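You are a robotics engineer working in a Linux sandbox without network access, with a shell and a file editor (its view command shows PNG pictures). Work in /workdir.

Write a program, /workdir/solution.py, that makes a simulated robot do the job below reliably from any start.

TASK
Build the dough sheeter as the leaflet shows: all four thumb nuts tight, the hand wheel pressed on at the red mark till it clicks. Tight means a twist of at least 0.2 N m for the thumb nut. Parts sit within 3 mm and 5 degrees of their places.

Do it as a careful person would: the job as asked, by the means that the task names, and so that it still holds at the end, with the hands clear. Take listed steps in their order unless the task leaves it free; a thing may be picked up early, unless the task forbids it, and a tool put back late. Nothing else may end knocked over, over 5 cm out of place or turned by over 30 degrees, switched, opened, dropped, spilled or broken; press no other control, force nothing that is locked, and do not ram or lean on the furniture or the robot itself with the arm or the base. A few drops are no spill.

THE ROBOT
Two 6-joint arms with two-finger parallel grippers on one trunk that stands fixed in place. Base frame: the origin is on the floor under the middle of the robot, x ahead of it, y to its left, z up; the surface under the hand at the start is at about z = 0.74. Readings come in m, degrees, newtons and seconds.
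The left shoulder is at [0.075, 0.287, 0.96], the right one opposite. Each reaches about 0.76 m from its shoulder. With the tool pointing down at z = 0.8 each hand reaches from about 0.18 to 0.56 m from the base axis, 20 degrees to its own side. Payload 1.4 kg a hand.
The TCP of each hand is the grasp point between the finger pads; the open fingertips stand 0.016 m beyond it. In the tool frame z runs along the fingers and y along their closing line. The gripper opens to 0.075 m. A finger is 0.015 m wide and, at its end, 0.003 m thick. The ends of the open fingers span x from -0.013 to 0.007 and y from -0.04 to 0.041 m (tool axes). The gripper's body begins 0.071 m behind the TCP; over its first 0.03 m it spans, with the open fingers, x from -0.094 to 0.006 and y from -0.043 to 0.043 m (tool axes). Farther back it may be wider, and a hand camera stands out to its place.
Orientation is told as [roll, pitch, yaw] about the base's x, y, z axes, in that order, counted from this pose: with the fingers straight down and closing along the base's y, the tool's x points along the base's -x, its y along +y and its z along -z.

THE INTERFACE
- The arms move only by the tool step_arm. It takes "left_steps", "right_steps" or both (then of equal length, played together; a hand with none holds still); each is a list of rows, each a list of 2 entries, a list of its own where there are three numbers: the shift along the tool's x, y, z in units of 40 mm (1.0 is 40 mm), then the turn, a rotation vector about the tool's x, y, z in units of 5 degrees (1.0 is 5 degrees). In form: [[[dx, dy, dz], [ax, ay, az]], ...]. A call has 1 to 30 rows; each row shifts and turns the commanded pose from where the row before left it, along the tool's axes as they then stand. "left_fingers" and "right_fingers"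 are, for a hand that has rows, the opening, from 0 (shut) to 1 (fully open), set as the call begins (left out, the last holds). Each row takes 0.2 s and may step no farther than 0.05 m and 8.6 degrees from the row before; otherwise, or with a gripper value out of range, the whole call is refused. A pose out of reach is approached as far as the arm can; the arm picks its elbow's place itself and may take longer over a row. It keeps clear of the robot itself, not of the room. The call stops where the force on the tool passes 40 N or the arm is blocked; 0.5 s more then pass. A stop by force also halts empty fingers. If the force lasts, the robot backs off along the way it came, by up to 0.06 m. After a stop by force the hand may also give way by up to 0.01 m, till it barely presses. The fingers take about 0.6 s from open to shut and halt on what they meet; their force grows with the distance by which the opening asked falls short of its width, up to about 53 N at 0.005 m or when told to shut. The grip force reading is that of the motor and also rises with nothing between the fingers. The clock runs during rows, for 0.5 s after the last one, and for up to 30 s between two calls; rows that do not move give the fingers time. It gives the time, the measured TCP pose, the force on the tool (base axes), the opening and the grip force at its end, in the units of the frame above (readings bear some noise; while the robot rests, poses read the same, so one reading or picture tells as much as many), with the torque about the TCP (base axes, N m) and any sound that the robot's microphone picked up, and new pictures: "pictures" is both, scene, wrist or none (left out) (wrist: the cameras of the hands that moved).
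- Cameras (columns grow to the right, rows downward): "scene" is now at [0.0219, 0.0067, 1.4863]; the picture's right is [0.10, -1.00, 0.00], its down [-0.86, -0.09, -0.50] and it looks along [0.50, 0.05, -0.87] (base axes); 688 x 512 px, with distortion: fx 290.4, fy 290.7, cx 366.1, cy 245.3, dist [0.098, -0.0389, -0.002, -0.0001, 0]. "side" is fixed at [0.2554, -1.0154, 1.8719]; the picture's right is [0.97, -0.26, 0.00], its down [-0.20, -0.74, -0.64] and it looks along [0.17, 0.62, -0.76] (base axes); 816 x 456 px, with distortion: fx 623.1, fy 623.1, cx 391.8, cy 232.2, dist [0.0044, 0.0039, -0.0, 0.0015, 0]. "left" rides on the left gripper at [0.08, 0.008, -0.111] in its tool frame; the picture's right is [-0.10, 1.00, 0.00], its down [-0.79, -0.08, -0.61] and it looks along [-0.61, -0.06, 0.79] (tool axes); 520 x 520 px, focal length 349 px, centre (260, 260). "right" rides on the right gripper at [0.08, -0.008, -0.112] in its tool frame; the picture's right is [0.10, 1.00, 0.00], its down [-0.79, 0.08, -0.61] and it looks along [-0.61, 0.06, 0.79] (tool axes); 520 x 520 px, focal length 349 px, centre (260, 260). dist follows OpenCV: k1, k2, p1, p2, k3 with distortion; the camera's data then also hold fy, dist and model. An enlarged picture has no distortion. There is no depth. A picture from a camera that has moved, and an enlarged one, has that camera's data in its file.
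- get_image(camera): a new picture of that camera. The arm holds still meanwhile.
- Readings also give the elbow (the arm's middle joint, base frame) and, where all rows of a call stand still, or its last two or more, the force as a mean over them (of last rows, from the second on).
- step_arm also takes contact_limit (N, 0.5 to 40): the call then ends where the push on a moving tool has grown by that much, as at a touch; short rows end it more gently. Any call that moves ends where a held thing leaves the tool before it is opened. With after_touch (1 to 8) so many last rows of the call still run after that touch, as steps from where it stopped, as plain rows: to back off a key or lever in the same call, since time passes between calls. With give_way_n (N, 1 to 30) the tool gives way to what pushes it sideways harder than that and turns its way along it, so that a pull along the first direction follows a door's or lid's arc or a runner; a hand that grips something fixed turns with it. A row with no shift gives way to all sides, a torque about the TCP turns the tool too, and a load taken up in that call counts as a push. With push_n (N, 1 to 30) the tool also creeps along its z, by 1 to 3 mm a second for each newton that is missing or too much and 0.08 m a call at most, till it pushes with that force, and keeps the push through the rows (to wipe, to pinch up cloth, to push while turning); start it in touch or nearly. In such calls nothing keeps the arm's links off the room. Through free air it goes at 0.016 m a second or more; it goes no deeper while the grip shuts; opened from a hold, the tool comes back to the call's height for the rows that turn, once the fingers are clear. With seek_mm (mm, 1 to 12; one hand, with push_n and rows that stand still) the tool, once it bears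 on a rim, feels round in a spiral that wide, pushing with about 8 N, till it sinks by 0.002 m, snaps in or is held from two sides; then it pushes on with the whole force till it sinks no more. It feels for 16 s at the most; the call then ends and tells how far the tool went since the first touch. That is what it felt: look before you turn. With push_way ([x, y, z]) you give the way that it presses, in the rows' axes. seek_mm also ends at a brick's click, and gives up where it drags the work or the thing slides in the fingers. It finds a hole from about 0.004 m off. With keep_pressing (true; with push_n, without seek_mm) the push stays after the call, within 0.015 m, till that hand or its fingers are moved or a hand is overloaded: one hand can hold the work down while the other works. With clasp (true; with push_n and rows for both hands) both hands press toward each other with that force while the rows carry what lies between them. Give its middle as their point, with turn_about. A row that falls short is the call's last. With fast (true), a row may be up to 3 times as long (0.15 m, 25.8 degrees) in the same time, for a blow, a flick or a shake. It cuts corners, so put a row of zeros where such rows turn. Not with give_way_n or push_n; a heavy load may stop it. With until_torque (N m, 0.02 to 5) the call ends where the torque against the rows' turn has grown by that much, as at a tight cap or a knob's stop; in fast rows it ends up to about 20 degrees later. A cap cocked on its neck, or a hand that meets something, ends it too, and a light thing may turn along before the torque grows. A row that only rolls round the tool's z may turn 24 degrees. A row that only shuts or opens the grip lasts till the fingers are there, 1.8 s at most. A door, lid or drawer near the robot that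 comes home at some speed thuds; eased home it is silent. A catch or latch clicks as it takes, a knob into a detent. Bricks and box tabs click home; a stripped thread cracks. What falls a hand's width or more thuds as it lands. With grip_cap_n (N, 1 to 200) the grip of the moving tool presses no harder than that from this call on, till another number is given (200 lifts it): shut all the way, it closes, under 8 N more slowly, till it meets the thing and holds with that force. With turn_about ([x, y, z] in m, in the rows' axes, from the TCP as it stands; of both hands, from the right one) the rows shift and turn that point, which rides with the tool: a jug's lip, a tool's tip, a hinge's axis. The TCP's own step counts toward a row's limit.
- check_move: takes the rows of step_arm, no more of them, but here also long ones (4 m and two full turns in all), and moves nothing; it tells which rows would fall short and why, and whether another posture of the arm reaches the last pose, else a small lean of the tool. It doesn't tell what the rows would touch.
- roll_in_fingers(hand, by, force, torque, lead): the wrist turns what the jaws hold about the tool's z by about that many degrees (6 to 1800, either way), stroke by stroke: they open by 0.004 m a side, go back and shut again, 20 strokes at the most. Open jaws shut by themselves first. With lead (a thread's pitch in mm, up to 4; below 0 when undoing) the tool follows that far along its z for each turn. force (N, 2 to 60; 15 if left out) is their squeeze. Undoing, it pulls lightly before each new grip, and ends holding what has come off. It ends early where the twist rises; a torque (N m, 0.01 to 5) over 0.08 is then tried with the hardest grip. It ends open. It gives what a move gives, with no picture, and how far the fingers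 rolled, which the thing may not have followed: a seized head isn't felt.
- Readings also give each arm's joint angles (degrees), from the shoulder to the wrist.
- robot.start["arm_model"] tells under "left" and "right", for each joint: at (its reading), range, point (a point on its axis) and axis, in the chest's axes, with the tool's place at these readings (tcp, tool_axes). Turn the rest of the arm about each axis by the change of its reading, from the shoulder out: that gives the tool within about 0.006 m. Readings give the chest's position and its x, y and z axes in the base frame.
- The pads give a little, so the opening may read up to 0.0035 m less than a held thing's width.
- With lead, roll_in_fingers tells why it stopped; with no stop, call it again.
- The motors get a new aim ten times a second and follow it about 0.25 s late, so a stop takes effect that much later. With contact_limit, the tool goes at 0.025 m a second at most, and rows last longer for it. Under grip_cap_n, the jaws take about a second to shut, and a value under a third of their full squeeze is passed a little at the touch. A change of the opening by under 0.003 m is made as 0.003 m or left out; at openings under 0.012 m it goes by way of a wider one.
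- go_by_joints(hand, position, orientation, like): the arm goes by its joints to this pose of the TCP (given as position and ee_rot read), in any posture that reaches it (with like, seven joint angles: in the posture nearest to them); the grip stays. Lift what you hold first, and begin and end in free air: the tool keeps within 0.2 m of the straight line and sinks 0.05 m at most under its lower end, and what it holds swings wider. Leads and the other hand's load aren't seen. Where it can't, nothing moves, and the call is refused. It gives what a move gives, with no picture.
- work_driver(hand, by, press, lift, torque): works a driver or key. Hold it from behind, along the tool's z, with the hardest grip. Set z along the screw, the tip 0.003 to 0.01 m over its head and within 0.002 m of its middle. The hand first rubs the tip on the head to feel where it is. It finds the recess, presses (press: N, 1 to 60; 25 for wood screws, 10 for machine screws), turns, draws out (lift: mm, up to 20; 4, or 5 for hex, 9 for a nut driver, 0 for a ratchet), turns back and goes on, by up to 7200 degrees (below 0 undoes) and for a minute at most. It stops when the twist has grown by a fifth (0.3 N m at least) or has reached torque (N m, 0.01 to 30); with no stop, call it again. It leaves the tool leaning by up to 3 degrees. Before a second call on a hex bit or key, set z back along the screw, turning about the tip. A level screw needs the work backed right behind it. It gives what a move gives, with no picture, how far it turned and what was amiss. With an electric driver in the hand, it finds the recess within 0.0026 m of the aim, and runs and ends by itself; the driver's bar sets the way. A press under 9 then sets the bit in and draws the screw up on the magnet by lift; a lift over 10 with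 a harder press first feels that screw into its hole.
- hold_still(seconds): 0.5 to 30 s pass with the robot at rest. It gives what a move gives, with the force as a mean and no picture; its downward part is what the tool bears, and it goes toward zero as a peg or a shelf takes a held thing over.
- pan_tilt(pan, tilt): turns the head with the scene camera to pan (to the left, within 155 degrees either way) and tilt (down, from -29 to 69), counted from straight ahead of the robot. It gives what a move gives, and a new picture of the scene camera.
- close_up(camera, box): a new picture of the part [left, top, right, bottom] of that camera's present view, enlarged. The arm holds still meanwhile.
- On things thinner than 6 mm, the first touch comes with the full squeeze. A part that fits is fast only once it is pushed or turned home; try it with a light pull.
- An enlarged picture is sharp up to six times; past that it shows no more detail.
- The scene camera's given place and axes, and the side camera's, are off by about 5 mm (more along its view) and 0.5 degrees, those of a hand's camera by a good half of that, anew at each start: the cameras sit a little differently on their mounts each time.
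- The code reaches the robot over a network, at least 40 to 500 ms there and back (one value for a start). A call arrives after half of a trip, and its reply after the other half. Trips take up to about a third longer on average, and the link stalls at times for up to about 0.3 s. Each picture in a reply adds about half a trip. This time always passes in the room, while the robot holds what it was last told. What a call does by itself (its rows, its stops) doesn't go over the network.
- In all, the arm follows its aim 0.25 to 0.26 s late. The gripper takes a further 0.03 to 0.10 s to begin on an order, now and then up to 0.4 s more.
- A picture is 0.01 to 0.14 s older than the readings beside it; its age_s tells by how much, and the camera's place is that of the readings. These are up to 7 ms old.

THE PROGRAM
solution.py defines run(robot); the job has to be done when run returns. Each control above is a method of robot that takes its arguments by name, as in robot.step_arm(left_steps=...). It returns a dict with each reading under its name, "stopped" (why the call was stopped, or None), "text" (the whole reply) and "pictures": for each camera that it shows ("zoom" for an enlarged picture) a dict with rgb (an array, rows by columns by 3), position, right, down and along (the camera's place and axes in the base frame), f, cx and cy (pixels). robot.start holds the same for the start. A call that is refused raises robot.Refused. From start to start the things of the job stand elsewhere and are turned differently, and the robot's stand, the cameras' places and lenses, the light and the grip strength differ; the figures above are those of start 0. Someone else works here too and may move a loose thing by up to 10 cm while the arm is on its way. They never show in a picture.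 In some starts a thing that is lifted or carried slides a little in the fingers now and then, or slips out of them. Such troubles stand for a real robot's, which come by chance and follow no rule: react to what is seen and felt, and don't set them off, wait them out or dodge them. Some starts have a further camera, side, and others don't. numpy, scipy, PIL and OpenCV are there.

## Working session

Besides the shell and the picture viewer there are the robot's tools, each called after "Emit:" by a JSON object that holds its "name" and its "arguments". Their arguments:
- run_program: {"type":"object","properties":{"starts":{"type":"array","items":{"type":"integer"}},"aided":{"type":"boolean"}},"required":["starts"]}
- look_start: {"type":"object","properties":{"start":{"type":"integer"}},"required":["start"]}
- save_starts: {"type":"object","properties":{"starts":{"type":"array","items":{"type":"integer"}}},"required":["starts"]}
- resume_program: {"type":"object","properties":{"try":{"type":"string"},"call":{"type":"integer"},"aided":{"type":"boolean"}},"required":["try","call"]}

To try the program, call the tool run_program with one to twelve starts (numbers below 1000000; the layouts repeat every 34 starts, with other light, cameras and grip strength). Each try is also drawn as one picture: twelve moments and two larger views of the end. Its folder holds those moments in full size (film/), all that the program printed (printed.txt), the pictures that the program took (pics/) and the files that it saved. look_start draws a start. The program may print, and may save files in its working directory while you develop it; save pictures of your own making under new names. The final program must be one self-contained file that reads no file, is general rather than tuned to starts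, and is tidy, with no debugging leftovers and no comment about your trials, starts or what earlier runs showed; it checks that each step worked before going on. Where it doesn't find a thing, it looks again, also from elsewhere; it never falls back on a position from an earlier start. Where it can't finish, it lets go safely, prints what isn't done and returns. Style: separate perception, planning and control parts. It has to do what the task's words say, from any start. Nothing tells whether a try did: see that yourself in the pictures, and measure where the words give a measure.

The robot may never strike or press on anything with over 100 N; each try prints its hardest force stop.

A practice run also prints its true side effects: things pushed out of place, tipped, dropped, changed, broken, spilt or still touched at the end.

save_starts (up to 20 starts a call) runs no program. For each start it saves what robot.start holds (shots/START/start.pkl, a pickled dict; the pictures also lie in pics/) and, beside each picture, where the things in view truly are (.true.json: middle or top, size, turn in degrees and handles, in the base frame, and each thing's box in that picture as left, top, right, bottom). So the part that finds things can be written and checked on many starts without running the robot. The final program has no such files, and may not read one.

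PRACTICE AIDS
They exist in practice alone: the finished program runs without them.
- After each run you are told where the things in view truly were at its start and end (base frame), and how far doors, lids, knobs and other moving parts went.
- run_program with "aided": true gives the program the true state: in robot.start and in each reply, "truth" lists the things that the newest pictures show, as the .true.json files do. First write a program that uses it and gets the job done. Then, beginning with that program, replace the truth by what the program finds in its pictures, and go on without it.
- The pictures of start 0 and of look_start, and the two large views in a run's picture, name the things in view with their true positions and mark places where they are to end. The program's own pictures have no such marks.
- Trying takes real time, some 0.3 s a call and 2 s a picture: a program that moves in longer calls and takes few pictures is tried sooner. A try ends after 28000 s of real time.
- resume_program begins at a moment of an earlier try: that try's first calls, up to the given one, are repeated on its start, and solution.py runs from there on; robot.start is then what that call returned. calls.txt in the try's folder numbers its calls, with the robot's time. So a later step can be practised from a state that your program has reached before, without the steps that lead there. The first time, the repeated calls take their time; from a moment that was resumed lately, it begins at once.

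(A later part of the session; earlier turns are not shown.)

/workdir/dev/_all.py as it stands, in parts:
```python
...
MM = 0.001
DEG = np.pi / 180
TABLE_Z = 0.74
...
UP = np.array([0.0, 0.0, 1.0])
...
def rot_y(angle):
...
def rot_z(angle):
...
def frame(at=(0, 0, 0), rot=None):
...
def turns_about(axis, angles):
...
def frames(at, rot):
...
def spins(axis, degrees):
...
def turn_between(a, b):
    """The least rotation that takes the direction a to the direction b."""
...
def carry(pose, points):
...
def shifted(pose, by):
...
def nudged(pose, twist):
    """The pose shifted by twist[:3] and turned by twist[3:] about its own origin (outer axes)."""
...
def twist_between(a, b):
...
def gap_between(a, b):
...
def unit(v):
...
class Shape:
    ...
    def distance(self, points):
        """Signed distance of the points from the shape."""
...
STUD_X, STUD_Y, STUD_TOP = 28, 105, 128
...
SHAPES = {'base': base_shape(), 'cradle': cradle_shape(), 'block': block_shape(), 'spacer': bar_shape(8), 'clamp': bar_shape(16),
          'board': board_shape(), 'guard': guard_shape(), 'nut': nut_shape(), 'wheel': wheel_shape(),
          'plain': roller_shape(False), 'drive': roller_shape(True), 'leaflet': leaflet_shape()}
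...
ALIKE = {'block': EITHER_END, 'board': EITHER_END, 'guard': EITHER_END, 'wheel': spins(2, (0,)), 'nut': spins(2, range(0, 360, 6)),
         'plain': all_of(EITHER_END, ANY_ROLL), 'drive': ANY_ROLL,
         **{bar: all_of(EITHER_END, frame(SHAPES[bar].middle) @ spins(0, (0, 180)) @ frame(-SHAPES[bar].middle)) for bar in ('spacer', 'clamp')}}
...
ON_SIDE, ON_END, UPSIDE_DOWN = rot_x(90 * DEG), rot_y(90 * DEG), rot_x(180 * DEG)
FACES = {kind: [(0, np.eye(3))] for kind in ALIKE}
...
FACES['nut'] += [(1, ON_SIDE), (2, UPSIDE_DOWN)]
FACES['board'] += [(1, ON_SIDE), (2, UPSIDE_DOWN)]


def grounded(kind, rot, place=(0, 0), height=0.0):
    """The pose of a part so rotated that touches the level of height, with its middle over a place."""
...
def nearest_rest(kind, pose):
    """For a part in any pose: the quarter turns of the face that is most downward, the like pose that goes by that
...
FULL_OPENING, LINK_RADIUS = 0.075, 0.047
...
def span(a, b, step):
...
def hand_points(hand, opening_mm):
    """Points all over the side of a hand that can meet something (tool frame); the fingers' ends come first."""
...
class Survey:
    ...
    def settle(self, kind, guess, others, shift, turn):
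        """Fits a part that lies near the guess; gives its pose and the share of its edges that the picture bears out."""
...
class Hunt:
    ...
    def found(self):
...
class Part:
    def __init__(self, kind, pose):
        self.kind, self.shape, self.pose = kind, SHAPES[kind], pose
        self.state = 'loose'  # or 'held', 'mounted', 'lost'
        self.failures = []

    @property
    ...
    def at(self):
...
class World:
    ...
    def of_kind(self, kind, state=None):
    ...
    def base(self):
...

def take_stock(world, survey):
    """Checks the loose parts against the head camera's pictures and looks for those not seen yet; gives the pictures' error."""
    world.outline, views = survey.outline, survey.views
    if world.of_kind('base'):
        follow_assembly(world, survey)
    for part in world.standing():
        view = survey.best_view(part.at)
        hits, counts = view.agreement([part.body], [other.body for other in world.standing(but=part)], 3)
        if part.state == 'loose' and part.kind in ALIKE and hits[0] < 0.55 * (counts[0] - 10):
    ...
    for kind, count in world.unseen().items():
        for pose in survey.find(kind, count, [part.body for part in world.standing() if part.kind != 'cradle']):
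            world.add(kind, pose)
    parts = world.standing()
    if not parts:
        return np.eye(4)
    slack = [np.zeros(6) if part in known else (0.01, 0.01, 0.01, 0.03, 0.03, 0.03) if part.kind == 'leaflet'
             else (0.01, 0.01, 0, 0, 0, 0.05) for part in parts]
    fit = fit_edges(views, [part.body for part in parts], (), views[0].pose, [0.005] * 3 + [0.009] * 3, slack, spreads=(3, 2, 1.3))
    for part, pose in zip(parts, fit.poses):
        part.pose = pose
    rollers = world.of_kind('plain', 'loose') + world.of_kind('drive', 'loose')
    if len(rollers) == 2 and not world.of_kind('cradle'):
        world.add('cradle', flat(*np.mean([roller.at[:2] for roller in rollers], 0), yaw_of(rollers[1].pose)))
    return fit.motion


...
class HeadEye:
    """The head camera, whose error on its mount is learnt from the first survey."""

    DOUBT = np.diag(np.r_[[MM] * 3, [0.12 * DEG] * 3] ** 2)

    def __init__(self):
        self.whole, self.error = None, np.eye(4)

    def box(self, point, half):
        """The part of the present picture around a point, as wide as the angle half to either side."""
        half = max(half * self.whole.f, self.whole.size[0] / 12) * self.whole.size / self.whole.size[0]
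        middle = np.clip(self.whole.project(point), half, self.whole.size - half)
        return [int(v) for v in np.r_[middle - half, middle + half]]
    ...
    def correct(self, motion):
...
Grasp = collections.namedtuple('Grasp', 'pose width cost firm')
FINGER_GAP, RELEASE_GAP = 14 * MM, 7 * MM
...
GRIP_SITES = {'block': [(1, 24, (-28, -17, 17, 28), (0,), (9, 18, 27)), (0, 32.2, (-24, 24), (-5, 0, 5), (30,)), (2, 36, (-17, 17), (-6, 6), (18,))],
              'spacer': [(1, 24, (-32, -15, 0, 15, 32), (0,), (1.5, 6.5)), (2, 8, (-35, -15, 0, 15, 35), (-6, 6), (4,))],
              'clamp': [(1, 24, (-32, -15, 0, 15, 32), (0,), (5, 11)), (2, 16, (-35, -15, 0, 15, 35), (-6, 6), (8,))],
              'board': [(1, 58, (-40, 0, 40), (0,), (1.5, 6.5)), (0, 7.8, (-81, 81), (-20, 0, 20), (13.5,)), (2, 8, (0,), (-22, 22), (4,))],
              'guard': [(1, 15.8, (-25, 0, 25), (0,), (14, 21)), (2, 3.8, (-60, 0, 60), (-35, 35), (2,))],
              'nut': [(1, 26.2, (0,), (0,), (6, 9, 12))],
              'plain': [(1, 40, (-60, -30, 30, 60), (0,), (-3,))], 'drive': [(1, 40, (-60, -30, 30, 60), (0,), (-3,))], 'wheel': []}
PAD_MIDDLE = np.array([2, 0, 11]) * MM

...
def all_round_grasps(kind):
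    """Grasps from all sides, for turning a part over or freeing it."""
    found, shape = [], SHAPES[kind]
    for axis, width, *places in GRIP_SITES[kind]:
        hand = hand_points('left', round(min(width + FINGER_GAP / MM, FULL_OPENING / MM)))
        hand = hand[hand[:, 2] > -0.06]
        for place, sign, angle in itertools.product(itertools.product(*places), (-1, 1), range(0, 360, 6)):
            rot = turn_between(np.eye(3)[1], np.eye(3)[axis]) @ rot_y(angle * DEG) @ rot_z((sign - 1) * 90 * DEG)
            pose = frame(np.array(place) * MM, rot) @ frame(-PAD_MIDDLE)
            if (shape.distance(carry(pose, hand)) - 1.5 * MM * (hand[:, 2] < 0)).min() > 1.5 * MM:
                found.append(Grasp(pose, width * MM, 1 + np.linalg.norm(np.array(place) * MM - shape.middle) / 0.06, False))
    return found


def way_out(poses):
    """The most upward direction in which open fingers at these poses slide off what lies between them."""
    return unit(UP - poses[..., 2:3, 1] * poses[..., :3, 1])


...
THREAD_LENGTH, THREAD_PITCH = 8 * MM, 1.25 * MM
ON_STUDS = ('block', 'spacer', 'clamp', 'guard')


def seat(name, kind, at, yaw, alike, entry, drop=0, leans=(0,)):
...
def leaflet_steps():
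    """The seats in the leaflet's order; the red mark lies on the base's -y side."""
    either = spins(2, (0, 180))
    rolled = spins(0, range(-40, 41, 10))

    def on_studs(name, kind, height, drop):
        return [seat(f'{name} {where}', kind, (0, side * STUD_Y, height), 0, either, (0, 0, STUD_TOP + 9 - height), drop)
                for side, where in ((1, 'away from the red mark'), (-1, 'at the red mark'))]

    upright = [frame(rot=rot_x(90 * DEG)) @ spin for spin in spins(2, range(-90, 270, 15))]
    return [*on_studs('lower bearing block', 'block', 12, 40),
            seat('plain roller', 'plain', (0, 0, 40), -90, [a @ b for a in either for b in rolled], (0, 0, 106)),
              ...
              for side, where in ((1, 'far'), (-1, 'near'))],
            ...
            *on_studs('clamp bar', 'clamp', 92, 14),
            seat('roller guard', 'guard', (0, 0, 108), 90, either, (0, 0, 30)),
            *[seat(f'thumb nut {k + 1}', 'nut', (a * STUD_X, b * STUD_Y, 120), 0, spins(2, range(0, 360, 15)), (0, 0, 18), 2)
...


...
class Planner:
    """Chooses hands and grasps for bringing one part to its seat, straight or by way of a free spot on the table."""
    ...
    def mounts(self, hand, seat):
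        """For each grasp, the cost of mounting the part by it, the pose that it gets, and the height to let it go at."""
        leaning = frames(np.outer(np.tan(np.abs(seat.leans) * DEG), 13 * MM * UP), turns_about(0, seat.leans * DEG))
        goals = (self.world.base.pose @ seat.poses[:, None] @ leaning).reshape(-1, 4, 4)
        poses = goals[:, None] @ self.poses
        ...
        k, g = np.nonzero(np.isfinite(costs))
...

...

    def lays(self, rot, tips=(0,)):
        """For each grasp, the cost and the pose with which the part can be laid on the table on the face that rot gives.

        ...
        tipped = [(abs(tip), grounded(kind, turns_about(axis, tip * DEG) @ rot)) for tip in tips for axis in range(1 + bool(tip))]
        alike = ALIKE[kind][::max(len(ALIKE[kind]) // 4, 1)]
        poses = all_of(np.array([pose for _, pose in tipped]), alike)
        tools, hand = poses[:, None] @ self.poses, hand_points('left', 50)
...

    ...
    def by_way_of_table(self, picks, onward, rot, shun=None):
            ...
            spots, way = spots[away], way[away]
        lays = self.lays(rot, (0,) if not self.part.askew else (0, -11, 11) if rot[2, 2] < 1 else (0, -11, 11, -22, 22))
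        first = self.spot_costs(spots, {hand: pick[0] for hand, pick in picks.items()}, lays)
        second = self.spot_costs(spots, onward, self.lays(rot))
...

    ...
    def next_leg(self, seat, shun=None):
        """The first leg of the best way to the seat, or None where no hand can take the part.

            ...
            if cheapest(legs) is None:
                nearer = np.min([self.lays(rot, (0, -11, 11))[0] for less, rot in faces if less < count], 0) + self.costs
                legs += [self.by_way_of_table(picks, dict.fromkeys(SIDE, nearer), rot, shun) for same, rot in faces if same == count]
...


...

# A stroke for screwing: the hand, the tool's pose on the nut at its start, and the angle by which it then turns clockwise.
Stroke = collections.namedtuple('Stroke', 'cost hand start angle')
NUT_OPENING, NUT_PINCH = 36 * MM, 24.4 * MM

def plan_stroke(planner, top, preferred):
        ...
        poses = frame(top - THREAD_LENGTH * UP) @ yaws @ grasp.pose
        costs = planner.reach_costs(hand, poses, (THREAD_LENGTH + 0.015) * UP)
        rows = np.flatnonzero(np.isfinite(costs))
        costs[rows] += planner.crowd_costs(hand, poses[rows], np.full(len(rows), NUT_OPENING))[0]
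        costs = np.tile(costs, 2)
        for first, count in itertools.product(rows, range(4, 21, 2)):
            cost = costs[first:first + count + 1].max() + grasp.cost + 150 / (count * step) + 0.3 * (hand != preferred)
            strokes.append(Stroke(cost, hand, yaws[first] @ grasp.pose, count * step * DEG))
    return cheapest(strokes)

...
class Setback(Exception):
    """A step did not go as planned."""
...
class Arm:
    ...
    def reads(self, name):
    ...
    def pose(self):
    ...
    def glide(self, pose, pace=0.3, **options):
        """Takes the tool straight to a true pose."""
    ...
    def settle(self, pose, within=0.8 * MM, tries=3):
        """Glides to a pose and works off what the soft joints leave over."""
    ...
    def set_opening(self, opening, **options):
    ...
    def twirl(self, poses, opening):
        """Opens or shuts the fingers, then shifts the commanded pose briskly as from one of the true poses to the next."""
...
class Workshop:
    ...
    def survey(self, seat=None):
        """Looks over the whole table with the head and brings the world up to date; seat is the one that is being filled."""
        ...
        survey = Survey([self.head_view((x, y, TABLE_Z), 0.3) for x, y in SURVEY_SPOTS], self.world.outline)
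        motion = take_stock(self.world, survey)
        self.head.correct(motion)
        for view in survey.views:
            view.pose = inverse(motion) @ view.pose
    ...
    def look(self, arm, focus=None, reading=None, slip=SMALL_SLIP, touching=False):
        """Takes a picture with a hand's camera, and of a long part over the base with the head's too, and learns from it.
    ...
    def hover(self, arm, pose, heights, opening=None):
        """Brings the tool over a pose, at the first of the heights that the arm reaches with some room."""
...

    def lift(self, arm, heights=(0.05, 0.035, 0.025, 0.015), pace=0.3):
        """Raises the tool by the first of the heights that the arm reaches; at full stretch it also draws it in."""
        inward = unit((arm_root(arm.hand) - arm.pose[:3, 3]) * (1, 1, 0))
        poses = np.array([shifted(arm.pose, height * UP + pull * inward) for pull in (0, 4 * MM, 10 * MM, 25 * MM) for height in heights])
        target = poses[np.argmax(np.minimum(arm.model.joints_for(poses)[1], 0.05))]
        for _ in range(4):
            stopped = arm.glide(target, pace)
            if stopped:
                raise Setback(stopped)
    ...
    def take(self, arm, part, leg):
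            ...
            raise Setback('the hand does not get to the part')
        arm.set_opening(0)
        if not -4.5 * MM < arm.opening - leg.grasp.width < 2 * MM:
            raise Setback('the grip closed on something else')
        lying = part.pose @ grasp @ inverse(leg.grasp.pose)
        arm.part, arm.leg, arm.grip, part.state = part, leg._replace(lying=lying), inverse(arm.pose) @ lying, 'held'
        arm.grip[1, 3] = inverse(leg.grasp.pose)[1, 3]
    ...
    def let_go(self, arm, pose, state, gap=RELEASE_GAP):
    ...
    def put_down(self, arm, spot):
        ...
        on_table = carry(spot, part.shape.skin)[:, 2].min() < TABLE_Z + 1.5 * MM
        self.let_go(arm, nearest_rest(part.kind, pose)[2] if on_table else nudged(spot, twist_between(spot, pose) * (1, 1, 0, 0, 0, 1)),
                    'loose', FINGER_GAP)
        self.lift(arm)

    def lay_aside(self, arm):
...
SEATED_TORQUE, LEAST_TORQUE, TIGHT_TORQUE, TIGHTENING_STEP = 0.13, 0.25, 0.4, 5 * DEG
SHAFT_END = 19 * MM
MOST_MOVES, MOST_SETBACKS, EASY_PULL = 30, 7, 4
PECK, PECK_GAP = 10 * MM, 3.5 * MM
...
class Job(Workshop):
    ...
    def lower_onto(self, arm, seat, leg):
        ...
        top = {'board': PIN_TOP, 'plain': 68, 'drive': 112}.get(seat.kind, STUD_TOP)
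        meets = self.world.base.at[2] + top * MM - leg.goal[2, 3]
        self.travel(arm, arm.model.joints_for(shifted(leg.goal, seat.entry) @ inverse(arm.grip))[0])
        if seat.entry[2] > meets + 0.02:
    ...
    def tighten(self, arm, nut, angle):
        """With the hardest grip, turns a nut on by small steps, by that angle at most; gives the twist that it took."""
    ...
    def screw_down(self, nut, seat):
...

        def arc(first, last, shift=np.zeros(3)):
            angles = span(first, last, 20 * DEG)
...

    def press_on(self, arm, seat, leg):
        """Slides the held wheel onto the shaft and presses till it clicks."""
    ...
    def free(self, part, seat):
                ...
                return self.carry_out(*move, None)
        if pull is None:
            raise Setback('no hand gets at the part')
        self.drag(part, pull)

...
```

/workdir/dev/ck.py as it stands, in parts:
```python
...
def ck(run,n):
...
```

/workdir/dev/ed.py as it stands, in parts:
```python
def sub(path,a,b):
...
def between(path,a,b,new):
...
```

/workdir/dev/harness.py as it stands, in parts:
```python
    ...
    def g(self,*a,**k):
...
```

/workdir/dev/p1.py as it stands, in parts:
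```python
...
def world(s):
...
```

```bash
cd /workdir; cat src/ee_hunt.py; sed -n 1996,2030p runs/034_start1/log.txt | cut -c1-150; sed -n '/^class Shape/,/^def /p' src/a_geom.py | head -120
```

```text
# ======================================================================================
# Perception: finding a part that may lie anywhere and any way up
# ======================================================================================

@functools.lru_cache(None)
def aspects(kind):
    """How a kind looks from directions some 15 degrees apart: a rotation that turns the direction onto -z, and the
    visible edges so turned, as points about the part's middle and tangents, with their whole length."""
    shape, found, seen = SHAPES[kind], [], np.zeros((1, 3))
    for k in np.arange(1000) + 0.5:
        way = rot_z(k * 2.39996) @ rot_y(np.arccos(1 - k / 500)) @ UP
        if (seen @ way).max() < np.cos(12 * DEG):
            seen = np.vstack([seen, ALIKE[kind][:, :3, :3] @ way])
            eye, rot = shape.middle + 0.5 * way, turn_between(way, -UP)
            points, tangents = shape.edges(eye)
            rows = np.flatnonzero(~shape.hides(eye, points) & (np.abs(tangents @ way) < 0.97))
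            length = shape.spacing * np.sqrt(1 - (tangents[rows] @ way) ** 2).sum()
            rows = thinned(rows, 100)
            found.append((rot, (points[rows] - shape.middle) @ rot.T, tangents[rows] @ rot.T, length))
    return found


# A guess at a part's pose: how well the pictures bear it out in all and from each place, and whence it was first seen.
Guess = collections.namedtuple('Guess', 'score shares pose eye')


class Hunt:
    """The search for one part, in pictures from more and more places."""

    def __init__(self, kind, last, known, hints):
        self.kind, self.shape, self.last, self.known = kind, SHAPES[kind], last, known
        self.surveys, self.guesses = [], [Guess(0, [], pose, None) for pose in hints]

    def middle(self, pose):
        return carry(pose, self.shape.middle)

    def remoteness(self, places):
        """0 near to where the part was last, 1 far from there."""
        return np.clip(np.linalg.norm(places - self.last[:2], axis=-1) / 0.2 - 0.75, 0, 1)

    def sunk(self, points, eye):
        """The shift along the line of sight that brings points from high up to where they bear on something."""
        ray = (points.mean(0) - eye) / (eye[2] - points[:, 2].mean())
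        shifts = (points[:, 2].min() - TABLE_Z - np.linspace(0.13, 0, 66))[:, None] * ray
        cloud = (points + shifts[:, None]).reshape(-1, 3)
        inside = np.zeros(len(cloud), bool)
        for shape, pose in self.known:
            local = carry(inverse(pose), cloud)
            near = np.flatnonzero(((local > shape.low) & (local < shape.high)).all(1))
            inside[near] |= shape.distance(local[near]) < -MM
        met = np.r_[inside.reshape(len(shifts), -1).mean(1) > 0.06, True]
        return shifts[max(np.argmax(met) - 1, 0)]

    def fresh_edges(self, view):
        """The view without the edges of the known bodies."""
        mask = view.blind.astype(np.uint8)
        for column, row in np.rint(view.project(view.visible_edges(self.known, (), 8000)[0])).astype(int).tolist():
            cv2.circle(mask, (column, row), 2, 1, -1)
        fresh = copy.copy(view)
        fresh.blind, fresh.maps = mask > 0, (None, None)
        return fresh

    def poses_near(self, view, point, count=10):
        """The poses about a point, of all orientations, whose edges fall best on the view's."""
        eye = view.pose[:3, 3]
        scale = view.f / np.linalg.norm(point - eye)
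        maps = self.fresh_edges(view).edge_maps(2.5 * MM * scale)
        size = np.linalg.norm(self.shape.high - self.shape.low) / 2
        sight = turn_between(view.pose[:3, 2], unit(point - eye)) @ view.pose[:3, :3]
        turns = sight @ turns_about(2, np.linspace(0, 2 * np.pi, max(24, int(2 * np.pi * size / (7 * MM))), endpoint=False))
        shifts = twist_grid(*[(min(0.6 * size, 24 * MM), 3 * MM)] * 2, *[None] * 4)[:, :3] @ sight.T
        steps = np.rint(view.project(point + shifts) - view.project(point)).astype(int)
        margin = np.abs(steps).max() + 1
        maps = np.pad(maps, ((0, 0), (2 * margin,) * 2, (2 * margin,) * 2))
        results = []
        for rot, points, tangents, length in aspects(self.kind):
            points = point + points @ turns.transpose(0, 2, 1)
            pixels = view.project(points)
            along = view.project(points + 1e-4 * tangents @ turns.transpose(0, 2, 1)) - pixels
            way = np.rint(np.arctan2(along[..., 1], along[..., 0]) / np.pi * 12 + 6).astype(int) % 12
            column, row = np.moveaxis(np.clip(np.rint(pixels), -margin, view.size + margin - 1).astype(int) + 2 * margin, -1, 0)
            cells = np.ravel_multi_index((way, row, column), maps.shape)
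            scores = maps.ravel()[cells[:, None] + (steps @ (1, maps.shape[2]))[:, None]].mean(2) * np.sqrt(length)
            for turn in np.argsort(-scores.max(1))[:3]:
                pose = frame(point + shifts[scores[turn].argmax()], turns[turn] @ rot) @ frame(-self.shape.middle)
                results.append((scores[turn].max(), pose))
        return self.distinct([pose for _, pose in sorted(results, key=lambda result: -result[0])], count, 20 * DEG)

    def distinct(self, poses, count, angle):
        """The first few of the poses that differ from each other by more than an angle, or a like distance."""
        chosen = []
        for pose in poses:
            alike = (pose @ ALIKE[self.kind])[:, :3, :3]
            if len(chosen) < count and all(np.linalg.norm(self.middle(pose) - self.middle(other)) > 0.03 * angle
                                           or (alike * other[:3, :3]).sum((1, 2)).max() < 1 + 2 * np.cos(angle) for other in chosen):
                chosen.append(pose)
        return chosen

    def views_of(self, pose, surveys):
        return [survey.best_view(self.middle(pose)) for survey in surveys]

    def fitted(self, pose, views, others):
        pivot = frame(self.middle(pose))
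        return fit_edges(views, [(self.shape, pose)], others, pivot, [0.008] * 3 + [0.25] * 3, spreads=(6, 4, 2.5, 1.5)).motion @ pose

    def weighed(self, pose, eye, surveys):
        bodies = [(self.shape, pose)]
        hits, counts, whole = np.transpose([(*np.ravel(view.agreement(bodies, self.known)), len(view.outline_of(bodies, ())[0]))
                                            for view in self.views_of(pose, surveys)])
        sunken = max(TABLE_Z - 4 * MM - carry(pose, self.shape.sparse_skin)[:, 2].min(), 0)
        doubt = 0.45 + sunken / 0.03 + 0.25 * self.remoteness(self.middle(pose)[:2])
        return Guess((hits - doubt * counts).sum(), np.where(counts > np.maximum(0.35 * whole, 20), hits / (counts + 5), np.nan), pose, eye)

    def seen_in(self, survey):
        """Guesses from the pictures of one place, at the stains of the part's colour."""
        guesses, stain = [], survey.stain(LOOKS[self.kind].colour, self.known)
        stain *= 1 - 0.5 * self.remoteness(survey.place_of(np.moveaxis(np.indices(stain.shape), 0, -1), 0.02))
        for cell, _ in survey.patches(stain, self.kind, 3):
            point = np.r_[survey.place_of(cell, 0.02), TABLE_Z + 0.02]
            point += self.sunk(point + 10 * MM * BALL, survey.eye)
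            view = survey.best_view(point)
            for pose in self.poses_near(view, point):
                for others in ((), self.known):
                    pose = shifted(pose, self.sunk(carry(pose, thinned(self.shape.sparse_skin, 120)), survey.eye))
                    pose = self.fitted(pose, [view], others)
                guesses.append(self.weighed(pose, survey.eye, [survey]))
        return self.best_of(guesses, 8)

    def best_of(self, guesses, count):
        guesses = sorted(guesses, key=lambda guess: -guess.score)
        poses = self.distinct([guess.pose for guess in guesses], count, 8 * DEG)
        return [guess for guess in guesses if any(guess.pose is pose for pose in poses)]

    def look_through(self, survey):
        """Takes in the pictures from one more place; each guess is slid along its line of sight to suit the others."""
        self.surveys.append(survey)
        results = []
        for guess in self.guesses + self.seen_in(survey):
            starts = [guess.pose]
            if guess.eye is not None:
                middle = self.middle(guess.pose)
                slides = np.outer(np.arange(-60, 61, 3) * MM, np.r_[unit(middle - guess.eye), 0, 0, 0])
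                for view in self.views_of(guess.pose, [other for other in self.surveys if other.eye is not guess.eye]):
                    starts += [shifted(guess.pose, twist[:3]) for twist in search_twist(view, [(self.shape, guess.pose)], (), frame(middle), slides, 4, 1)]
            for pose in self.distinct(starts, 3, 8 * DEG):
                results.append(self.weighed(self.fitted(pose, self.views_of(pose, self.surveys), self.known), guess.eye, self.surveys))
        self.guesses = self.best_of(results, 10)

    def lead(self):
        """The best guess that no picture speaks against."""
        return next((guess for guess in self.guesses if guess.score > 12 and np.any(guess.shares > 0.5)
                     and not np.any(guess.shares < 0.33)), None)

    def found(self):
        lead = self.lead()
        return lead is not None and np.sum(lead.shares > 0.5) > 1
  #1377 3138s(11) l n30 [134.3 520.0 997.2] [-0.8 -2.8 82.2] F [-1 0 -1] T [0.01 -0.03 -0.04] w0.0 g35   
  #1378 3139s(2) l n3 [68.9 498.2 1001.8] [0.0 -1.0 87.2] F [-0 0 -0] T [-0.04 0.02 0.03] w0.0 g35   
HUNT wheel[415 -224 767]  
  HUNT55 wheel views1 7s found0
      -1 [0.44] [396 -198 751] up [0.26 0.14 -0.94] 
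      -11 [0.41] [395 -205 775] up [0.26 -0.17 0.93] 
      -12 [0.41] [377 -188 785] up [-0.95 -0.22 0.08] 
  #1387 3162s(28) r n29 [395.9 -218.9 853.8] [1.5 3.0 80.4] F [0 0 0] T [-0.01 0.02 0.00] w75.1 g0 f=75.0  
  look287 r ok0 tool[0.0 0.0 0.0][0.0 0.0 0.0] last-1.00 B0.48 low: 
  HUNT55 wheel views2 16s found0
      58 [0.18 0.85] [402 -208 746] up [0.34 0.10 -0.93] 
      -9 [0.18 0.71] [407 -219 775] up [-0.05 0.34 0.94] 
      -25 [0.15 0.72] [406 -220 776] up [-0.23 -0.20 0.95] 
  #1389 3185s(32) r n29 [72.9 -500.9 1002.8] [0.0 -1.4 -86.4] F [0 -0 1] T [0.01 0.01 0.02] w75.1 g0   
  #1390 3192s(11) l n30 [402.3 -100.8 915.3] [0.7 -42.3 -73.3] F [-1 1 0] T [0.00 0.00 0.00] w74.8 g0 f=75.0  
  #1391 3193s(2) l n4 [370.6 -157.9 868.4] [2.3 -44.4 -82.0] F [-1 1 -0] T [0.03 -0.02 0.02] w74.8 g0 f=75.0  
  look288 l ok0 tool[0.0 0.0 0.0][0.0 0.0 0.0] last-1.00 B0.00 low: 
  HUNT55 wheel views3 17s found0
      60 [0.16 0.77 0.58] [401 -210 749] up [0.37 0.02 -0.93] 
      27 [0.14 0.74 0.52] [402 -210 749] up [0.35 -0.12 -0.93] 
      18 [0.19 0.80 0.42] [402 -208 747] up [0.37 0.17 -0.91] 
  #1393 3215s(29) l n15 [570.4 136.0 854.6] [3.0 -23.2 -61.8] F [-0 -0 1] T [0.01 -0.01 -0.02] w74.8 g0 f=75.0  
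  look289 l ok1 tool[-2.9 -0.1 -1.1][0.1 0.7 -0.0] last-1.00 B0.92 low: 
  HUNT55 wheel views4 7s found0
      49 [0.15 0.76 0.56 nan] [401 -210 749] up [0.37 0.02 -0.93] 
      18 [0.14 0.74 0.51 nan] [402 -209 749] up [0.35 -0.12 -0.93] 
      14 [0.20 0.80 0.42 nan] [402 -208 747] up [0.37 0.17 -0.91] 
  #1395 3226s(11) l n11 [456.1 290.5 850.8] [4.5 -18.7 -101.9] F [-1 1 -0] T [0.02 -0.03 0.01] w74.8 g0 f=75.0  
  look290 l ok1 tool[0.3 -0.6 0.2][-0.1 -0.1 -0.2] last-1.00 B0.86 low: dri0.48 pla0.29 boa0.49
  HUNT55 wheel views5 10s found0
      46 [0.15 0.76 0.55 nan nan] [401 -210 749] up [0.37 0.02 -0.93] 
      17 [0.14 0.74 0.50 nan nan] [402 -209 749] up [0.35 -0.12 -0.93] 
      13 [0.19 0.79 0.43 nan nan] [402 -208 747] up [0.37 0.17 -0.91] 
  #1397 3242s(11) l n30 [82.0 506.4 998.2] [-0.7 -1.1 80.5] F [0 2 0] T [0.00 0.02 -0.01] w74.8 g0   
  #1398 3243s(1) l n2 [72.5 501.4 1002.0] [0.0 -1.1 86.5] F [1 0 0] T [-0.04 -0.02 0.01] w74.8 g0   
class Shape:
    """A rigid thing made of boxes and cylinders, with the edges that a camera sees on it. Sizes are given in mm."""

    def __init__(self, spacing=2.0):
        self.spacing = spacing * MM
        self.boxes, self.cylinders, self.hoops = [], [], []
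        self.points, self.tangents = np.zeros((0, 3)), np.zeros((0, 3))
        self.flanks = []
        self.low, self.high = np.full(3, np.inf), np.full(3, -np.inf)

    @property
    def middle(self):
        return (self.low + self.high) / 2

    def _steps(self, length):
        n = max(1, int(round(length / self.spacing)))
        return (np.arange(n) + 0.5) / n

    def _add_edge(self, points, tangents):
        self.points = np.vstack([self.points, points])
        self.tangents = np.vstack([self.tangents, np.broadcast_to(tangents, points.shape)])

    def _grow(self, low, high):
        self.low, self.high = np.minimum(self.low, low), np.maximum(self.high, high)

    def line(self, a, b):
        a, b = np.array(a) * MM, np.array(b) * MM
        self._add_edge(a + self._steps(np.linalg.norm(b - a))[:, None] * (b - a), unit(b - a))
        return self

    def loop(self, corners):
        for a, b in zip(corners, corners[1:] + corners[:1]):
            self.line(a, b)
        return self

    def rectangle(self, x0, x1, y0, y1, z):
        return self.loop([(x0, y0, z), (x1, y0, z), (x1, y1, z), (x0, y1, z)])

    def ring(self, centre, radius, axis=2):
        u, v = np.eye(3)[(axis + 1) % 3], np.eye(3)[(axis + 2) % 3]
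        a = 2 * np.pi * self._steps(max(2 * np.pi * radius * MM, 16 * self.spacing))[:, None]
        self._add_edge((np.array(centre) + radius * (np.cos(a) * u + np.sin(a) * v)) * MM, np.cos(a) * v - np.sin(a) * u)
        return self

    def box(self, x0, x1, y0, y1, z0, z1, edges=True):
        self.boxes.append((np.array([x0, y0, z0]) * MM, np.array([x1, y1, z1]) * MM))
        self._grow(*self.boxes[-1])
        if edges:
            self.rectangle(x0, x1, y0, y1, z0).rectangle(x0, x1, y0, y1, z1)
            for x, y in itertools.product((x0, x1), (y0, y1)):
                self.line((x, y, z0), (x, y, z1))
        return self

    def cylinder(self, foot, radius, length, axis=2, rings=(0, 1), solid=True):
        along = np.eye(3)[axis]
        for end in rings:
            self.ring(np.array(foot) + end * length * along, radius, axis)
        foot, radius, length = np.array(foot) * MM, radius * MM, length * MM
        self.flanks.append((foot + self._steps(length)[:, None] * length * along, radius, axis))
        self._grow(foot - radius * (1 - along), foot + radius * (1 - along) + length * along)
        if solid:
            self.cylinders.append((foot, radius, length, axis))
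        return self

    def hoop(self, radius, half, z0, z1):
        """A solid ring about the z axis, without edges of its own."""
        self.hoops.append(np.array([radius, half, z0, z1]) * MM)
        self._grow(np.array([-radius - half, -radius - half, z0]) * MM, np.array([radius + half, radius + half, z1]) * MM)
        return self

    def edges(self, eye):
        """Points and tangents of the sharp edges, and of the round parts' outlines as seen from eye."""
        points, tangents = [self.points], [self.tangents]
        for spine, radius, axis in self.flanks:
            along = np.eye(3)[axis]
            out = (eye - spine[0]) * (1 - along)
            k = radius / max(np.linalg.norm(out), radius * 1.01)
            for sign in (-1, 1):
                points.append(spine + radius * (k * unit(out) + sign * np.sqrt(1 - k * k) * np.cross(along, unit(out))))
                tangents.append(np.broadcast_to(along, spine.shape))
        return np.vstack(points), np.vstack(tangents)

    def hides(self, eye, points, skin=0.15 * MM):
        """Which of the points lie behind this shape as seen from eye."""
        ray = points - eye
        ray[np.abs(ray) < 1e-9] = 1e-9

        def slab(low, high, rays):
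            a, b = (low - eye) / rays, (high - eye) / rays
            return np.minimum(a, b), np.maximum(a, b)

        enter, leave = slab(self.low, self.high, ray)
        near = np.flatnonzero(np.maximum(enter.max(1), 0) < np.minimum(leave.min(1), 1))
        hidden = np.zeros(len(points), bool)
        if not len(near):
            return hidden
        ray = ray[near]
        for low, high in self.boxes:
            enter, leave = slab(low + skin, high - skin, ray)
            hidden[near] |= np.maximum(enter.max(1), 0) < np.minimum(leave.min(1), 1)
        for foot, radius, length, axis in self.cylinders:
            across = 1 - np.eye(3)[axis]
            o, d = (eye - foot) * across, ray * across
            a, b = (d * d).sum(1), d @ o
            square = b * b - a * (o @ o - (radius - skin) ** 2)
            root = np.sqrt(np.maximum(square, 0))
            enter, leave = slab(foot + skin, foot + length - skin, ray)
            hidden[near] |= (square > 0) & (np.maximum(np.maximum((-b - root) / a, enter[:, axis]), 0)
                                            < np.minimum(np.minimum((root - b) / a, leave[:, axis]), 1))
        for radius, half, z0, z1 in self.hoops:
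            for z in np.linspace(z0 + MM, z1 - MM, 3):
                t = (z - eye[2]) / ray[:, 2]
                hidden[near] |= (t > 0) & (t < 1) & (np.abs(np.hypot(*(eye[:2] + t[:, None] * ray[:, :2]).T) - radius) < half)
        return hidden

    def distance(self, points):
        """Signed distance of the points from the shape."""
        best = np.full(len(points), np.inf)
        for low, high in self.boxes:
            q = np.maximum(low - points, points - high)
```

View /workdir/runs/034_start1/end.jpg

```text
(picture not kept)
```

```bash
cd /workdir/dev; cat ed.py; cat > /tmp/e6.py <<'EOF'
from ed import *
# guard may lean
sub('g_',"seat('roller guard', 'guard', (0, 0, 108), 90, either, (0, 0, 30)),","seat('roller guard', 'guard', (0, 0, 108), 90, either, (0, 0, 30), 0, range(-6, 7, 2)),")
sub('g_',"""        leaning = frames(np.outer(np.tan(np.abs(seat.leans) * DEG), 13 * MM * UP), turns_about(0, seat.leans * DEG))
""","""        rises = np.tan(np.abs(seat.leans) * DEG) * BEARING_EDGE.get(seat.kind, 0)
        leaning = frames(np.outer(rises, UP), turns_about(0, seat.leans * DEG))
""")
sub('g_',"""ON_STUDS = ('block', 'spacer', 'clamp', 'guard')
""","""ON_STUDS = ('block', 'spacer', 'clamp', 'guard')
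BEARING_EDGE = {'board': 13 * MM, 'guard': 40 * MM}
""")
sub('j_',"""        meets = self.world.base.at[2] + top * MM - leg.goal[2, 3]
""","""        meets = self.world.base.at[2] + top * MM - leg.goal[2, 3] + STUD_X * MM * abs(leg.goal[2, 1]) * (seat.kind == 'guard')
""")
# wheel flip
sub('b_',"""FACES['board'] += [(1, ON_SIDE), (2, UPSIDE_DOWN)]
""","""FACES['board'] += [(1, ON_SIDE), (2, UPSIDE_DOWN)]
FACES['wheel'] += [(2, rot_y(-20 * DEG) @ UPSIDE_DOWN)]
SPOKES = spins(2, (0, 120, 240))
""")
sub('g_',"""'drive': [(1, 40, (-60, -30, 30, 60), (0,), (-3,))], 'wheel': []}""","""'drive': [(1, 40, (-60, -30, 30, 60), (0,), (-3,))],
              'wheel': [(0, 11.5, (-44.2,), (0,), (1.5, 5))]}""")
between('g_',"    found, shape = [], SHAPES[kind]\n","def way_out(","""    found, shape, copies = [], SHAPES[kind], SPOKES if kind == 'wheel' else [np.eye(4)]
    for axis, width, *places in GRIP_SITES[kind]:
        hand = hand_points('left', round(min(width + FINGER_GAP / MM, FULL_OPENING / MM)))
        hand = hand[hand[:, 2] > -0.06]
        for place, sign, angle in itertools.product(itertools.product(*places), (-1, 1), range(0, 360, 6)):
            rot = turn_between(np.eye(3)[1], np.eye(3)[axis]) @ rot_y(angle * DEG) @ rot_z((sign - 1) * 90 * DEG)
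            poses = copies @ frame(np.array(place) * MM, rot) @ frame(-PAD_MIDDLE)
            if min((shape.distance(carry(pose, hand)) - 1.5 * MM * (hand[:, 2] < 0)).min() for pose in poses) > 1.5 * MM:
                found += [Grasp(pose, width * MM, 1 + np.linalg.norm(np.array(place) * MM - shape.middle) / 0.06, False) for pose in poses]
    return found


""")
sub('g_',"""        alike = ALIKE[kind][::max(len(ALIKE[kind]) // 4, 1)]
""","""        alike = SPOKES if kind == 'wheel' else ALIKE[kind][::max(len(ALIKE[kind]) // 4, 1)]
""")
sub('g_',"""        lays = self.lays(rot, (0,) if not self.part.askew else (0, -11, 11) if rot[2, 2] < 1 else (0, -11, 11, -22, 22))
""","""        lays = self.lays(rot, self.tips(rot) if self.part.askew else (0,))
""")
sub('g_',"""    def lays(self, rot, tips=(0,)):""","""    def tips(self, rot):
        \"\"\"By which angles the part may be tipped when it is let go, and yet fall on the face that rot gives.\"\"\"
        angles = (11,) if rot[2, 2] < 1 else (11, 22, 40, 50, 58, 65) if self.part.kind in ('wheel', 'board') else (11, 22)
        return 0, *angles, *(-angle for angle in angles)

    def lays(self, rot, tips=(0,)):""")
sub('g_',"np.min([self.lays(rot, (0, -11, 11))[0] for less","np.min([self.lays(rot, self.tips(rot))[0] for less")
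sub('i_',"""    def lift(self, arm, heights=(0.05, 0.035, 0.025, 0.015), pace=0.3):""","""    def lift(self, arm, heights=(0.05, 0.035, 0.025, 0.015), way=UP):""")
sub('i_',"height * UP + pull * inward","height * way + pull * inward")
sub('i_',"            stopped = arm.glide(target, pace)\n","            stopped = arm.glide(target)\n")
sub('i_',"""        self.let_go(arm, nearest_rest(part.kind, pose)[2] if on_table else nudged(spot, twist_between(spot, pose) * (1, 1, 0, 0, 0, 1)),
                    'loose', FINGER_GAP)
        self.lift(arm)
""","""        rest = nearest_rest(part.kind, pose)[2] if on_table else nudged(spot, twist_between(spot, pose) * (1, 1, 0, 0, 0, 1))
        topples = gap_between(pose, rest)[1] > 30 * DEG
        self.let_go(arm, rest, 'lost' if topples else 'loose', FINGER_GAP)
        if topples:
            self.lift(arm, (0.085, 0.07, 0.05, 0.03), -unit(arm.pose[:3, 2] * (1, 1, 0.5)))
        self.lift(arm)
        if topples:
            self.survey()
""")
# head correction only once
sub('i_',"""        motion = take_stock(self.world, survey)
        self.head.correct(motion)
""","""        first = not self.world.of_kind('base')
        motion = take_stock(self.world, survey, HeadEye.FIRST_DOUBT if first else HeadEye.DOUBT)
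        if first:
            self.head.correct(motion)
""")
sub('f_',"def take_stock(world, survey):","def take_stock(world, survey, doubt):")
sub('f_',"views[0].pose, [0.005] * 3 + [0.009] * 3, slack","views[0].pose, doubt, slack")
sub('f_',"""    DOUBT = np.diag(np.r_[[MM] * 3, [0.12 * DEG] * 3] ** 2)
""","""    FIRST_DOUBT = np.diag(np.r_[[5 * MM] * 3, [0.5 * DEG] * 3] ** 2)
    DOUBT = np.diag(np.r_[[MM] * 3, [0.12 * DEG] * 3] ** 2)
""")
between('ee','''        """The best guess that no picture speaks against."""''',"    def found(self):",'''        """The best guess that more pictures speak for than against."""
        return next((guess for guess in self.guesses if guess.score > 12 and np.sum(guess.shares > 0.5) > np.sum(guess.shares < 0.33)), None)

''')
EOF
python3 /tmp/e6.py 2>&1 || PYTHONPATH=.:$PYTHONPATH python3 /tmp/e6.py; grep -n "self.lift(" ../src/*.py | grep -v "lift(arm)"; grep -n "def fit_edges" -A32 ../src/d_vision.py
```

```text
def sub(path,a,b):
    path='/workdir/src/'+[f for f in __import__('os').listdir('/workdir/src') if f.startswith(path)][0] if '/' not in path else path
    s=open(path).read(); assert s.count(a)==1,(path,s.count(a),a); open(path,'w').write(s.replace(a,b))
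def between(path,a,b,new):
    path='/workdir/src/'+[f for f in __import__('os').listdir('/workdir/src') if f.startswith(path)][0] if '/' not in path else path
    s=open(path).read(); assert s.count(a)==1,(path,s.count(a),a); i=s.index(a); j=s.index(b,i+1) if b else len(s); open(path,'w').write(s[:i]+new+s[j:])
Traceback (most recent call last):
  File "/tmp/e6.py", line 1, in <module>
    from ed import *
ModuleNotFoundError: No module named 'ed'
../src/i_job.py:35:            self.lift(arm, sunk + np.array([15, 8, 2]) * MM)
../src/i_job.py:256:            self.lift(arm, (0.085, 0.07, 0.05, 0.03), -unit(arm.pose[:3, 2] * (1, 1, 0.5)))
138:def fit_edges(views, bodies, others, pivot, sigma, slack=None, start=None, spreads=(5, 3, 2, 1.3)):
139-    """Lays the bodies on the edges in the views.
140-
141-    They move as one group by a twist in the axes of the frame pivot, whose expected sizes (or covariance) sigma gives;
142-    where slack gives such sizes for each body, each also moves by itself in its own axes. The answer holds the group's
143-    motion (a pose to apply from the left), the covariance of its twist, and the bodies' poses before that motion.
144-    """
145-    sizes = block_diag(*(np.linalg.cholesky(s) if np.ndim(s) == 2 else np.diag(np.maximum(s, 1e-7))
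146-                         for s in [sigma] + list(slack or ())))
147-    twists = np.zeros(len(sizes))
148-    if start is not None:
149-        twists[:6] = start
150-    normal = np.eye(len(sizes))
151-
152-    def state():
153-        own = [at @ twist_pose(twists[6 * k + 6:6 * k + 12]) if slack else at for k, (_, at) in enumerate(bodies)]
154-        return pivot @ twist_pose(twists[:6]) @ inverse(pivot), own
155-
156-    def measure(view, points, tangents, owner, spread):
157-        motion, own = state()
158-        to_camera = inverse(view.pose) @ motion
159-        each = (to_camera @ np.array(own))[owner]
160-        local = np.einsum('nij,nj->ni', each[:, :3, :3], points) + each[:, :3, 3]
161-        normals = view.normals(local, np.einsum('nij,nj->ni', each[:, :3, :3], tangents))
162-        slopes = np.zeros((len(points), len(sizes) // 6, 2, 3))
163-        group = to_camera @ pivot
164-        slopes[:, 0] = view.slopes(local, normals, group[:3, 3]) @ view.pose[:3, :3].T @ pivot[:3, :3]
165-        if slack:
166-            slopes[np.arange(len(points)), owner + 1] = view.slopes(local, normals, each[:, :3, 3]) @ each[:, :3, :3]
167-        return (slopes.reshape(len(points), -1) @ sizes, *view.match(view.pixels(local), normals, spread))
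168-
169-    for spread in spreads:
170-        motion, own = state()
```

```bash
cd /workdir/dev; cat > /tmp/e7.py <<'EOF'
from ed import *
sub('g_',"NUT_OPENING, NUT_PINCH = 36 * MM, 24.4 * MM","NUT_OPENING, NUT_PINCH = 41 * MM, 24.4 * MM")
sub('g_',"(THREAD_LENGTH + 0.015) * UP)","(THREAD_LENGTH + 0.015) * UP, sway=2)")
sub('j_',"""        arm.set_opening(0)
        torques = [0.0]
""","""        arm.set_opening(0)
        if arm.opening < NUT_PINCH - 3 * MM:
            raise Setback('the fingers miss the nut')
        torques = [0.0]
""")
between('j_',"        def arc(first, last, shift=np.zeros(3)):","    def press_on(",'''        def arc(first, last, shift=np.zeros(3), step=20 * DEG):
            angles = span(first, last, step)
            return np.array([frame(nut.at + shift * k / (len(angles) - 1), rot_z(-a)) @ stroke.start for k, a in enumerate(angles)])

        def start():
            return frame(nut.at) @ stroke.start

        def come_down():
            self.look(arm)
            arm.glide(start(), 0.2)
            self.look(arm)
            arm.settle(start(), 0.7 * MM, 2)

        self.hover(arm, arc(0, stroke.angle)[-1], (0.025, 0.015), NUT_OPENING)
        self.look(arm)
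        self.hover(arm, start(), (0.025, 0.015))
        come_down()
        descent, run, twists = THREAD_PITCH * stroke.angle / (2 * np.pi), top[2] - nut.at[2], []
        seated = run > 0.85 * THREAD_LENGTH
        while run < 1.6 * THREAD_LENGTH:
            if seated and run > 0.7 * THREAD_LENGTH:
                arm.settle(start(), 0.7 * MM, 2)
                twists.append(self.tighten(arm, nut, min(stroke.angle, 50 * DEG)))
                if twists[-1] > 0.85 * TIGHT_TORQUE or sum(twist > LEAST_TORQUE for twist in twists) > 1:
                    nut.pose = frame(top - THREAD_LENGTH * UP, nut.pose[:3, :3])
                    self.lift(arm)
                    return self.look(arm)
                arm.settle(start(), 0.7 * MM, 3)
                if twists[-1] > LEAST_TORQUE:
                    continue
            drift, sink = (arm.pose - start())[:3, 3], np.clip(THREAD_LENGTH - run, 0, descent) * UP
            stopped = arm.twirl(arc(0, stroke.angle, -sink), NUT_PINCH)
            if stopped or arm.reads('grasp_force') < 5:
                raise Setback(stopped or 'the fingers miss the nut')
            nut.pose, run = shifted(nut.pose, -sink), run + descent
            seated = arm.reads('torque')[2] > SEATED_TORQUE or run > 1.1 * THREAD_LENGTH
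            arm.twirl(arc(stroke.angle, 0, -0.4 * drift, stroke.step), NUT_OPENING)
            if gap_between(arm.pose, start())[0] > 5.5 * MM:
                arm.glide(shifted(start(), 0.02 * UP))
                come_down()
        raise Setback('the nut does not get tight')

''')
sub('g_',"""# A stroke for screwing: the hand, the tool's pose on the nut at its start, and the angle by which it then turns clockwise.
Stroke = collections.namedtuple('Stroke', 'cost hand start angle')""","""# A stroke for screwing: the hand, the tool's pose on the nut at its start, the angle by which it then turns clockwise,
# and the angle per row at which the open fingers go back without brushing the nut.
Stroke = collections.namedtuple('Stroke', 'cost hand start angle step')""")
sub('g_',"""        costs = np.tile(costs, 2)
""","""        costs, back = np.tile(costs, 2), 20 * DEG / max(1, np.arccos(-grasp.pose[2, 2]) / (14 * DEG))
""")
sub('g_',"grasp.pose, count * step * DEG))","grasp.pose, count * step * DEG, back))")
# limit on pulls
sub('f_',"        self.failures = []\n","        self.failures, self.pulls = [], 0\n")
sub('j_',"""        if pull is None:
            raise Setback('no hand gets at the part')
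""","""        if pull is None or part.pulls >= MOST_PULLS:
            raise Setback('no hand gets at the part')
        part.pulls += 1
""")
sub('j_',"MOST_MOVES, MOST_SETBACKS, EASY_PULL = 30, 7, 4","MOST_MOVES, MOST_SETBACKS, MOST_PULLS, EASY_PULL = 30, 8, 12, 4")
EOF
export OMP_NUM_THREADS=1 PYTHONPATH=.:$PYTHONPATH; python3 /tmp/e7.py; cat > t17.py <<'EOF'
from ck import *
w,M=ck('034_start1',17); p=w.of_kind('wheel')[0]; st=leaflet_steps()[17]
G=all_round_grasps('wheel'); print(len(G), sorted({round(np.degrees(np.arccos(g.pose[2,2]))) for g in G}))
print(FACES['wheel'][1][1][2])
rng=np.random.default_rng(0)
for place in ((0.45,-0.14),(0.55,-0.2),(0.35,-0.1)):
  for yaw in range(0,360,60):
    p.pose=grounded('wheel',rot_z(yaw*DEG)@FACES['wheel'][1][1],np.array(place),TABLE_Z); o=''; t0=time.time()
    for k in range(4):
        leg=Planner(w,M,p).next_leg(st)
        if leg is None: o+=' NONE'; break
        a=(leg.lying@leg.grasp.pose); b=leg.goal@leg.grasp.pose
        o+=' %s%.1f pick%.0f%s lay%.0f%s phi%.0f at%s'%(leg.hand[0],leg.cost,np.degrees(np.arccos(-a[2,2])),'c' if a[2,0]<0 else 'b',np.degrees(np.arccos(-b[2,2])),'c' if b[2,0]<0 else 'b',np.degrees(np.arccos(leg.goal[2,2])),leg.goal[:2,3].round(2))
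        if leg.final: break
        p.pose=nearest_rest('wheel',leg.goal)[2]
    print(place,yaw,o,'%.0fs'%(time.time()-t0),flush=True)
EOF
python3 t17.py
```

```text
180 [0, 6, 12, 18, 24, 30, 36, 42, 48, 54, 60, 156, 162]
[ 0.342   0.     -0.9397]
(0.45, -0.14) 0  NONE 8s
(0.45, -0.14) 60  NONE 6s
(0.45, -0.14) 120  r12.9 pick43c lay55b phi65 at[ 0.46 -0.16] r0.5 pick20b lay70c phi90 at[ 0.46 -0.01] 3s
(0.45, -0.14) 180  r12.9 pick43c lay55b phi65 at[ 0.45 -0.16] r0.5 pick20b lay70c phi90 at[ 0.46 -0.01] 5s
(0.45, -0.14) 240  r12.9 pick43c lay55b phi65 at[ 0.45 -0.16] r0.5 pick20b lay70c phi90 at[ 0.46 -0.01] 5s
(0.45, -0.14) 300  r12.9 pick43c lay55b phi65 at[ 0.44 -0.16] r0.5 pick20b lay70c phi90 at[ 0.46 -0.01] 5s
(0.55, -0.2) 0  NONE 10s
(0.55, -0.2) 60  NONE 7s
(0.55, -0.2) 120  r12.9 pick43c lay55b phi65 at[ 0.52 -0.2 ] r0.5 pick20b lay70c phi90 at[ 0.46 -0.01] 3s
(0.55, -0.2) 180  r12.9 pick43c lay55b phi65 at[ 0.56 -0.22] r0.5 pick20b lay70c phi90 at[ 0.46 -0.01] 5s
(0.55, -0.2) 240  r12.9 pick43c lay55b phi65 at[ 0.56 -0.22] r0.5 pick20b lay70c phi90 at[ 0.46 -0.01] 5s
(0.55, -0.2) 300  r12.9 pick43c lay55b phi65 at[ 0.54 -0.22] r0.5 pick20b lay70c phi90 at[ 0.46 -0.01] 3s
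(0.35, -0.1) 0  l14.0 pick43c lay55b phi65 at[ 0.35 -0.23] r0.5 pick20b lay70c phi90 at[ 0.46 -0.01] 4s
(0.35, -0.1) 60  NONE 12s
(0.35, -0.1) 120  r12.9 pick43c lay55b phi65 at[ 0.4  -0.13] r0.5 pick20b lay70c phi90 at[ 0.46 -0.01] 6s
(0.35, -0.1) 180  r13.0 pick43c lay55b phi65 at[ 0.39 -0.11] r0.5 pick20b lay70c phi90 at[ 0.46 -0.01] 4s
(0.35, -0.1) 240  r12.9 pick43c lay55b phi65 at[ 0.4  -0.11] r0.5 pick20b lay70c phi90 at[ 0.46 -0.01] 5s
(0.35, -0.1) 300  r12.9 pick43c lay55b phi65 at[ 0.4  -0.11] r0.5 pick20b lay70c phi90 at[ 0.46 -0.01] 5s
```

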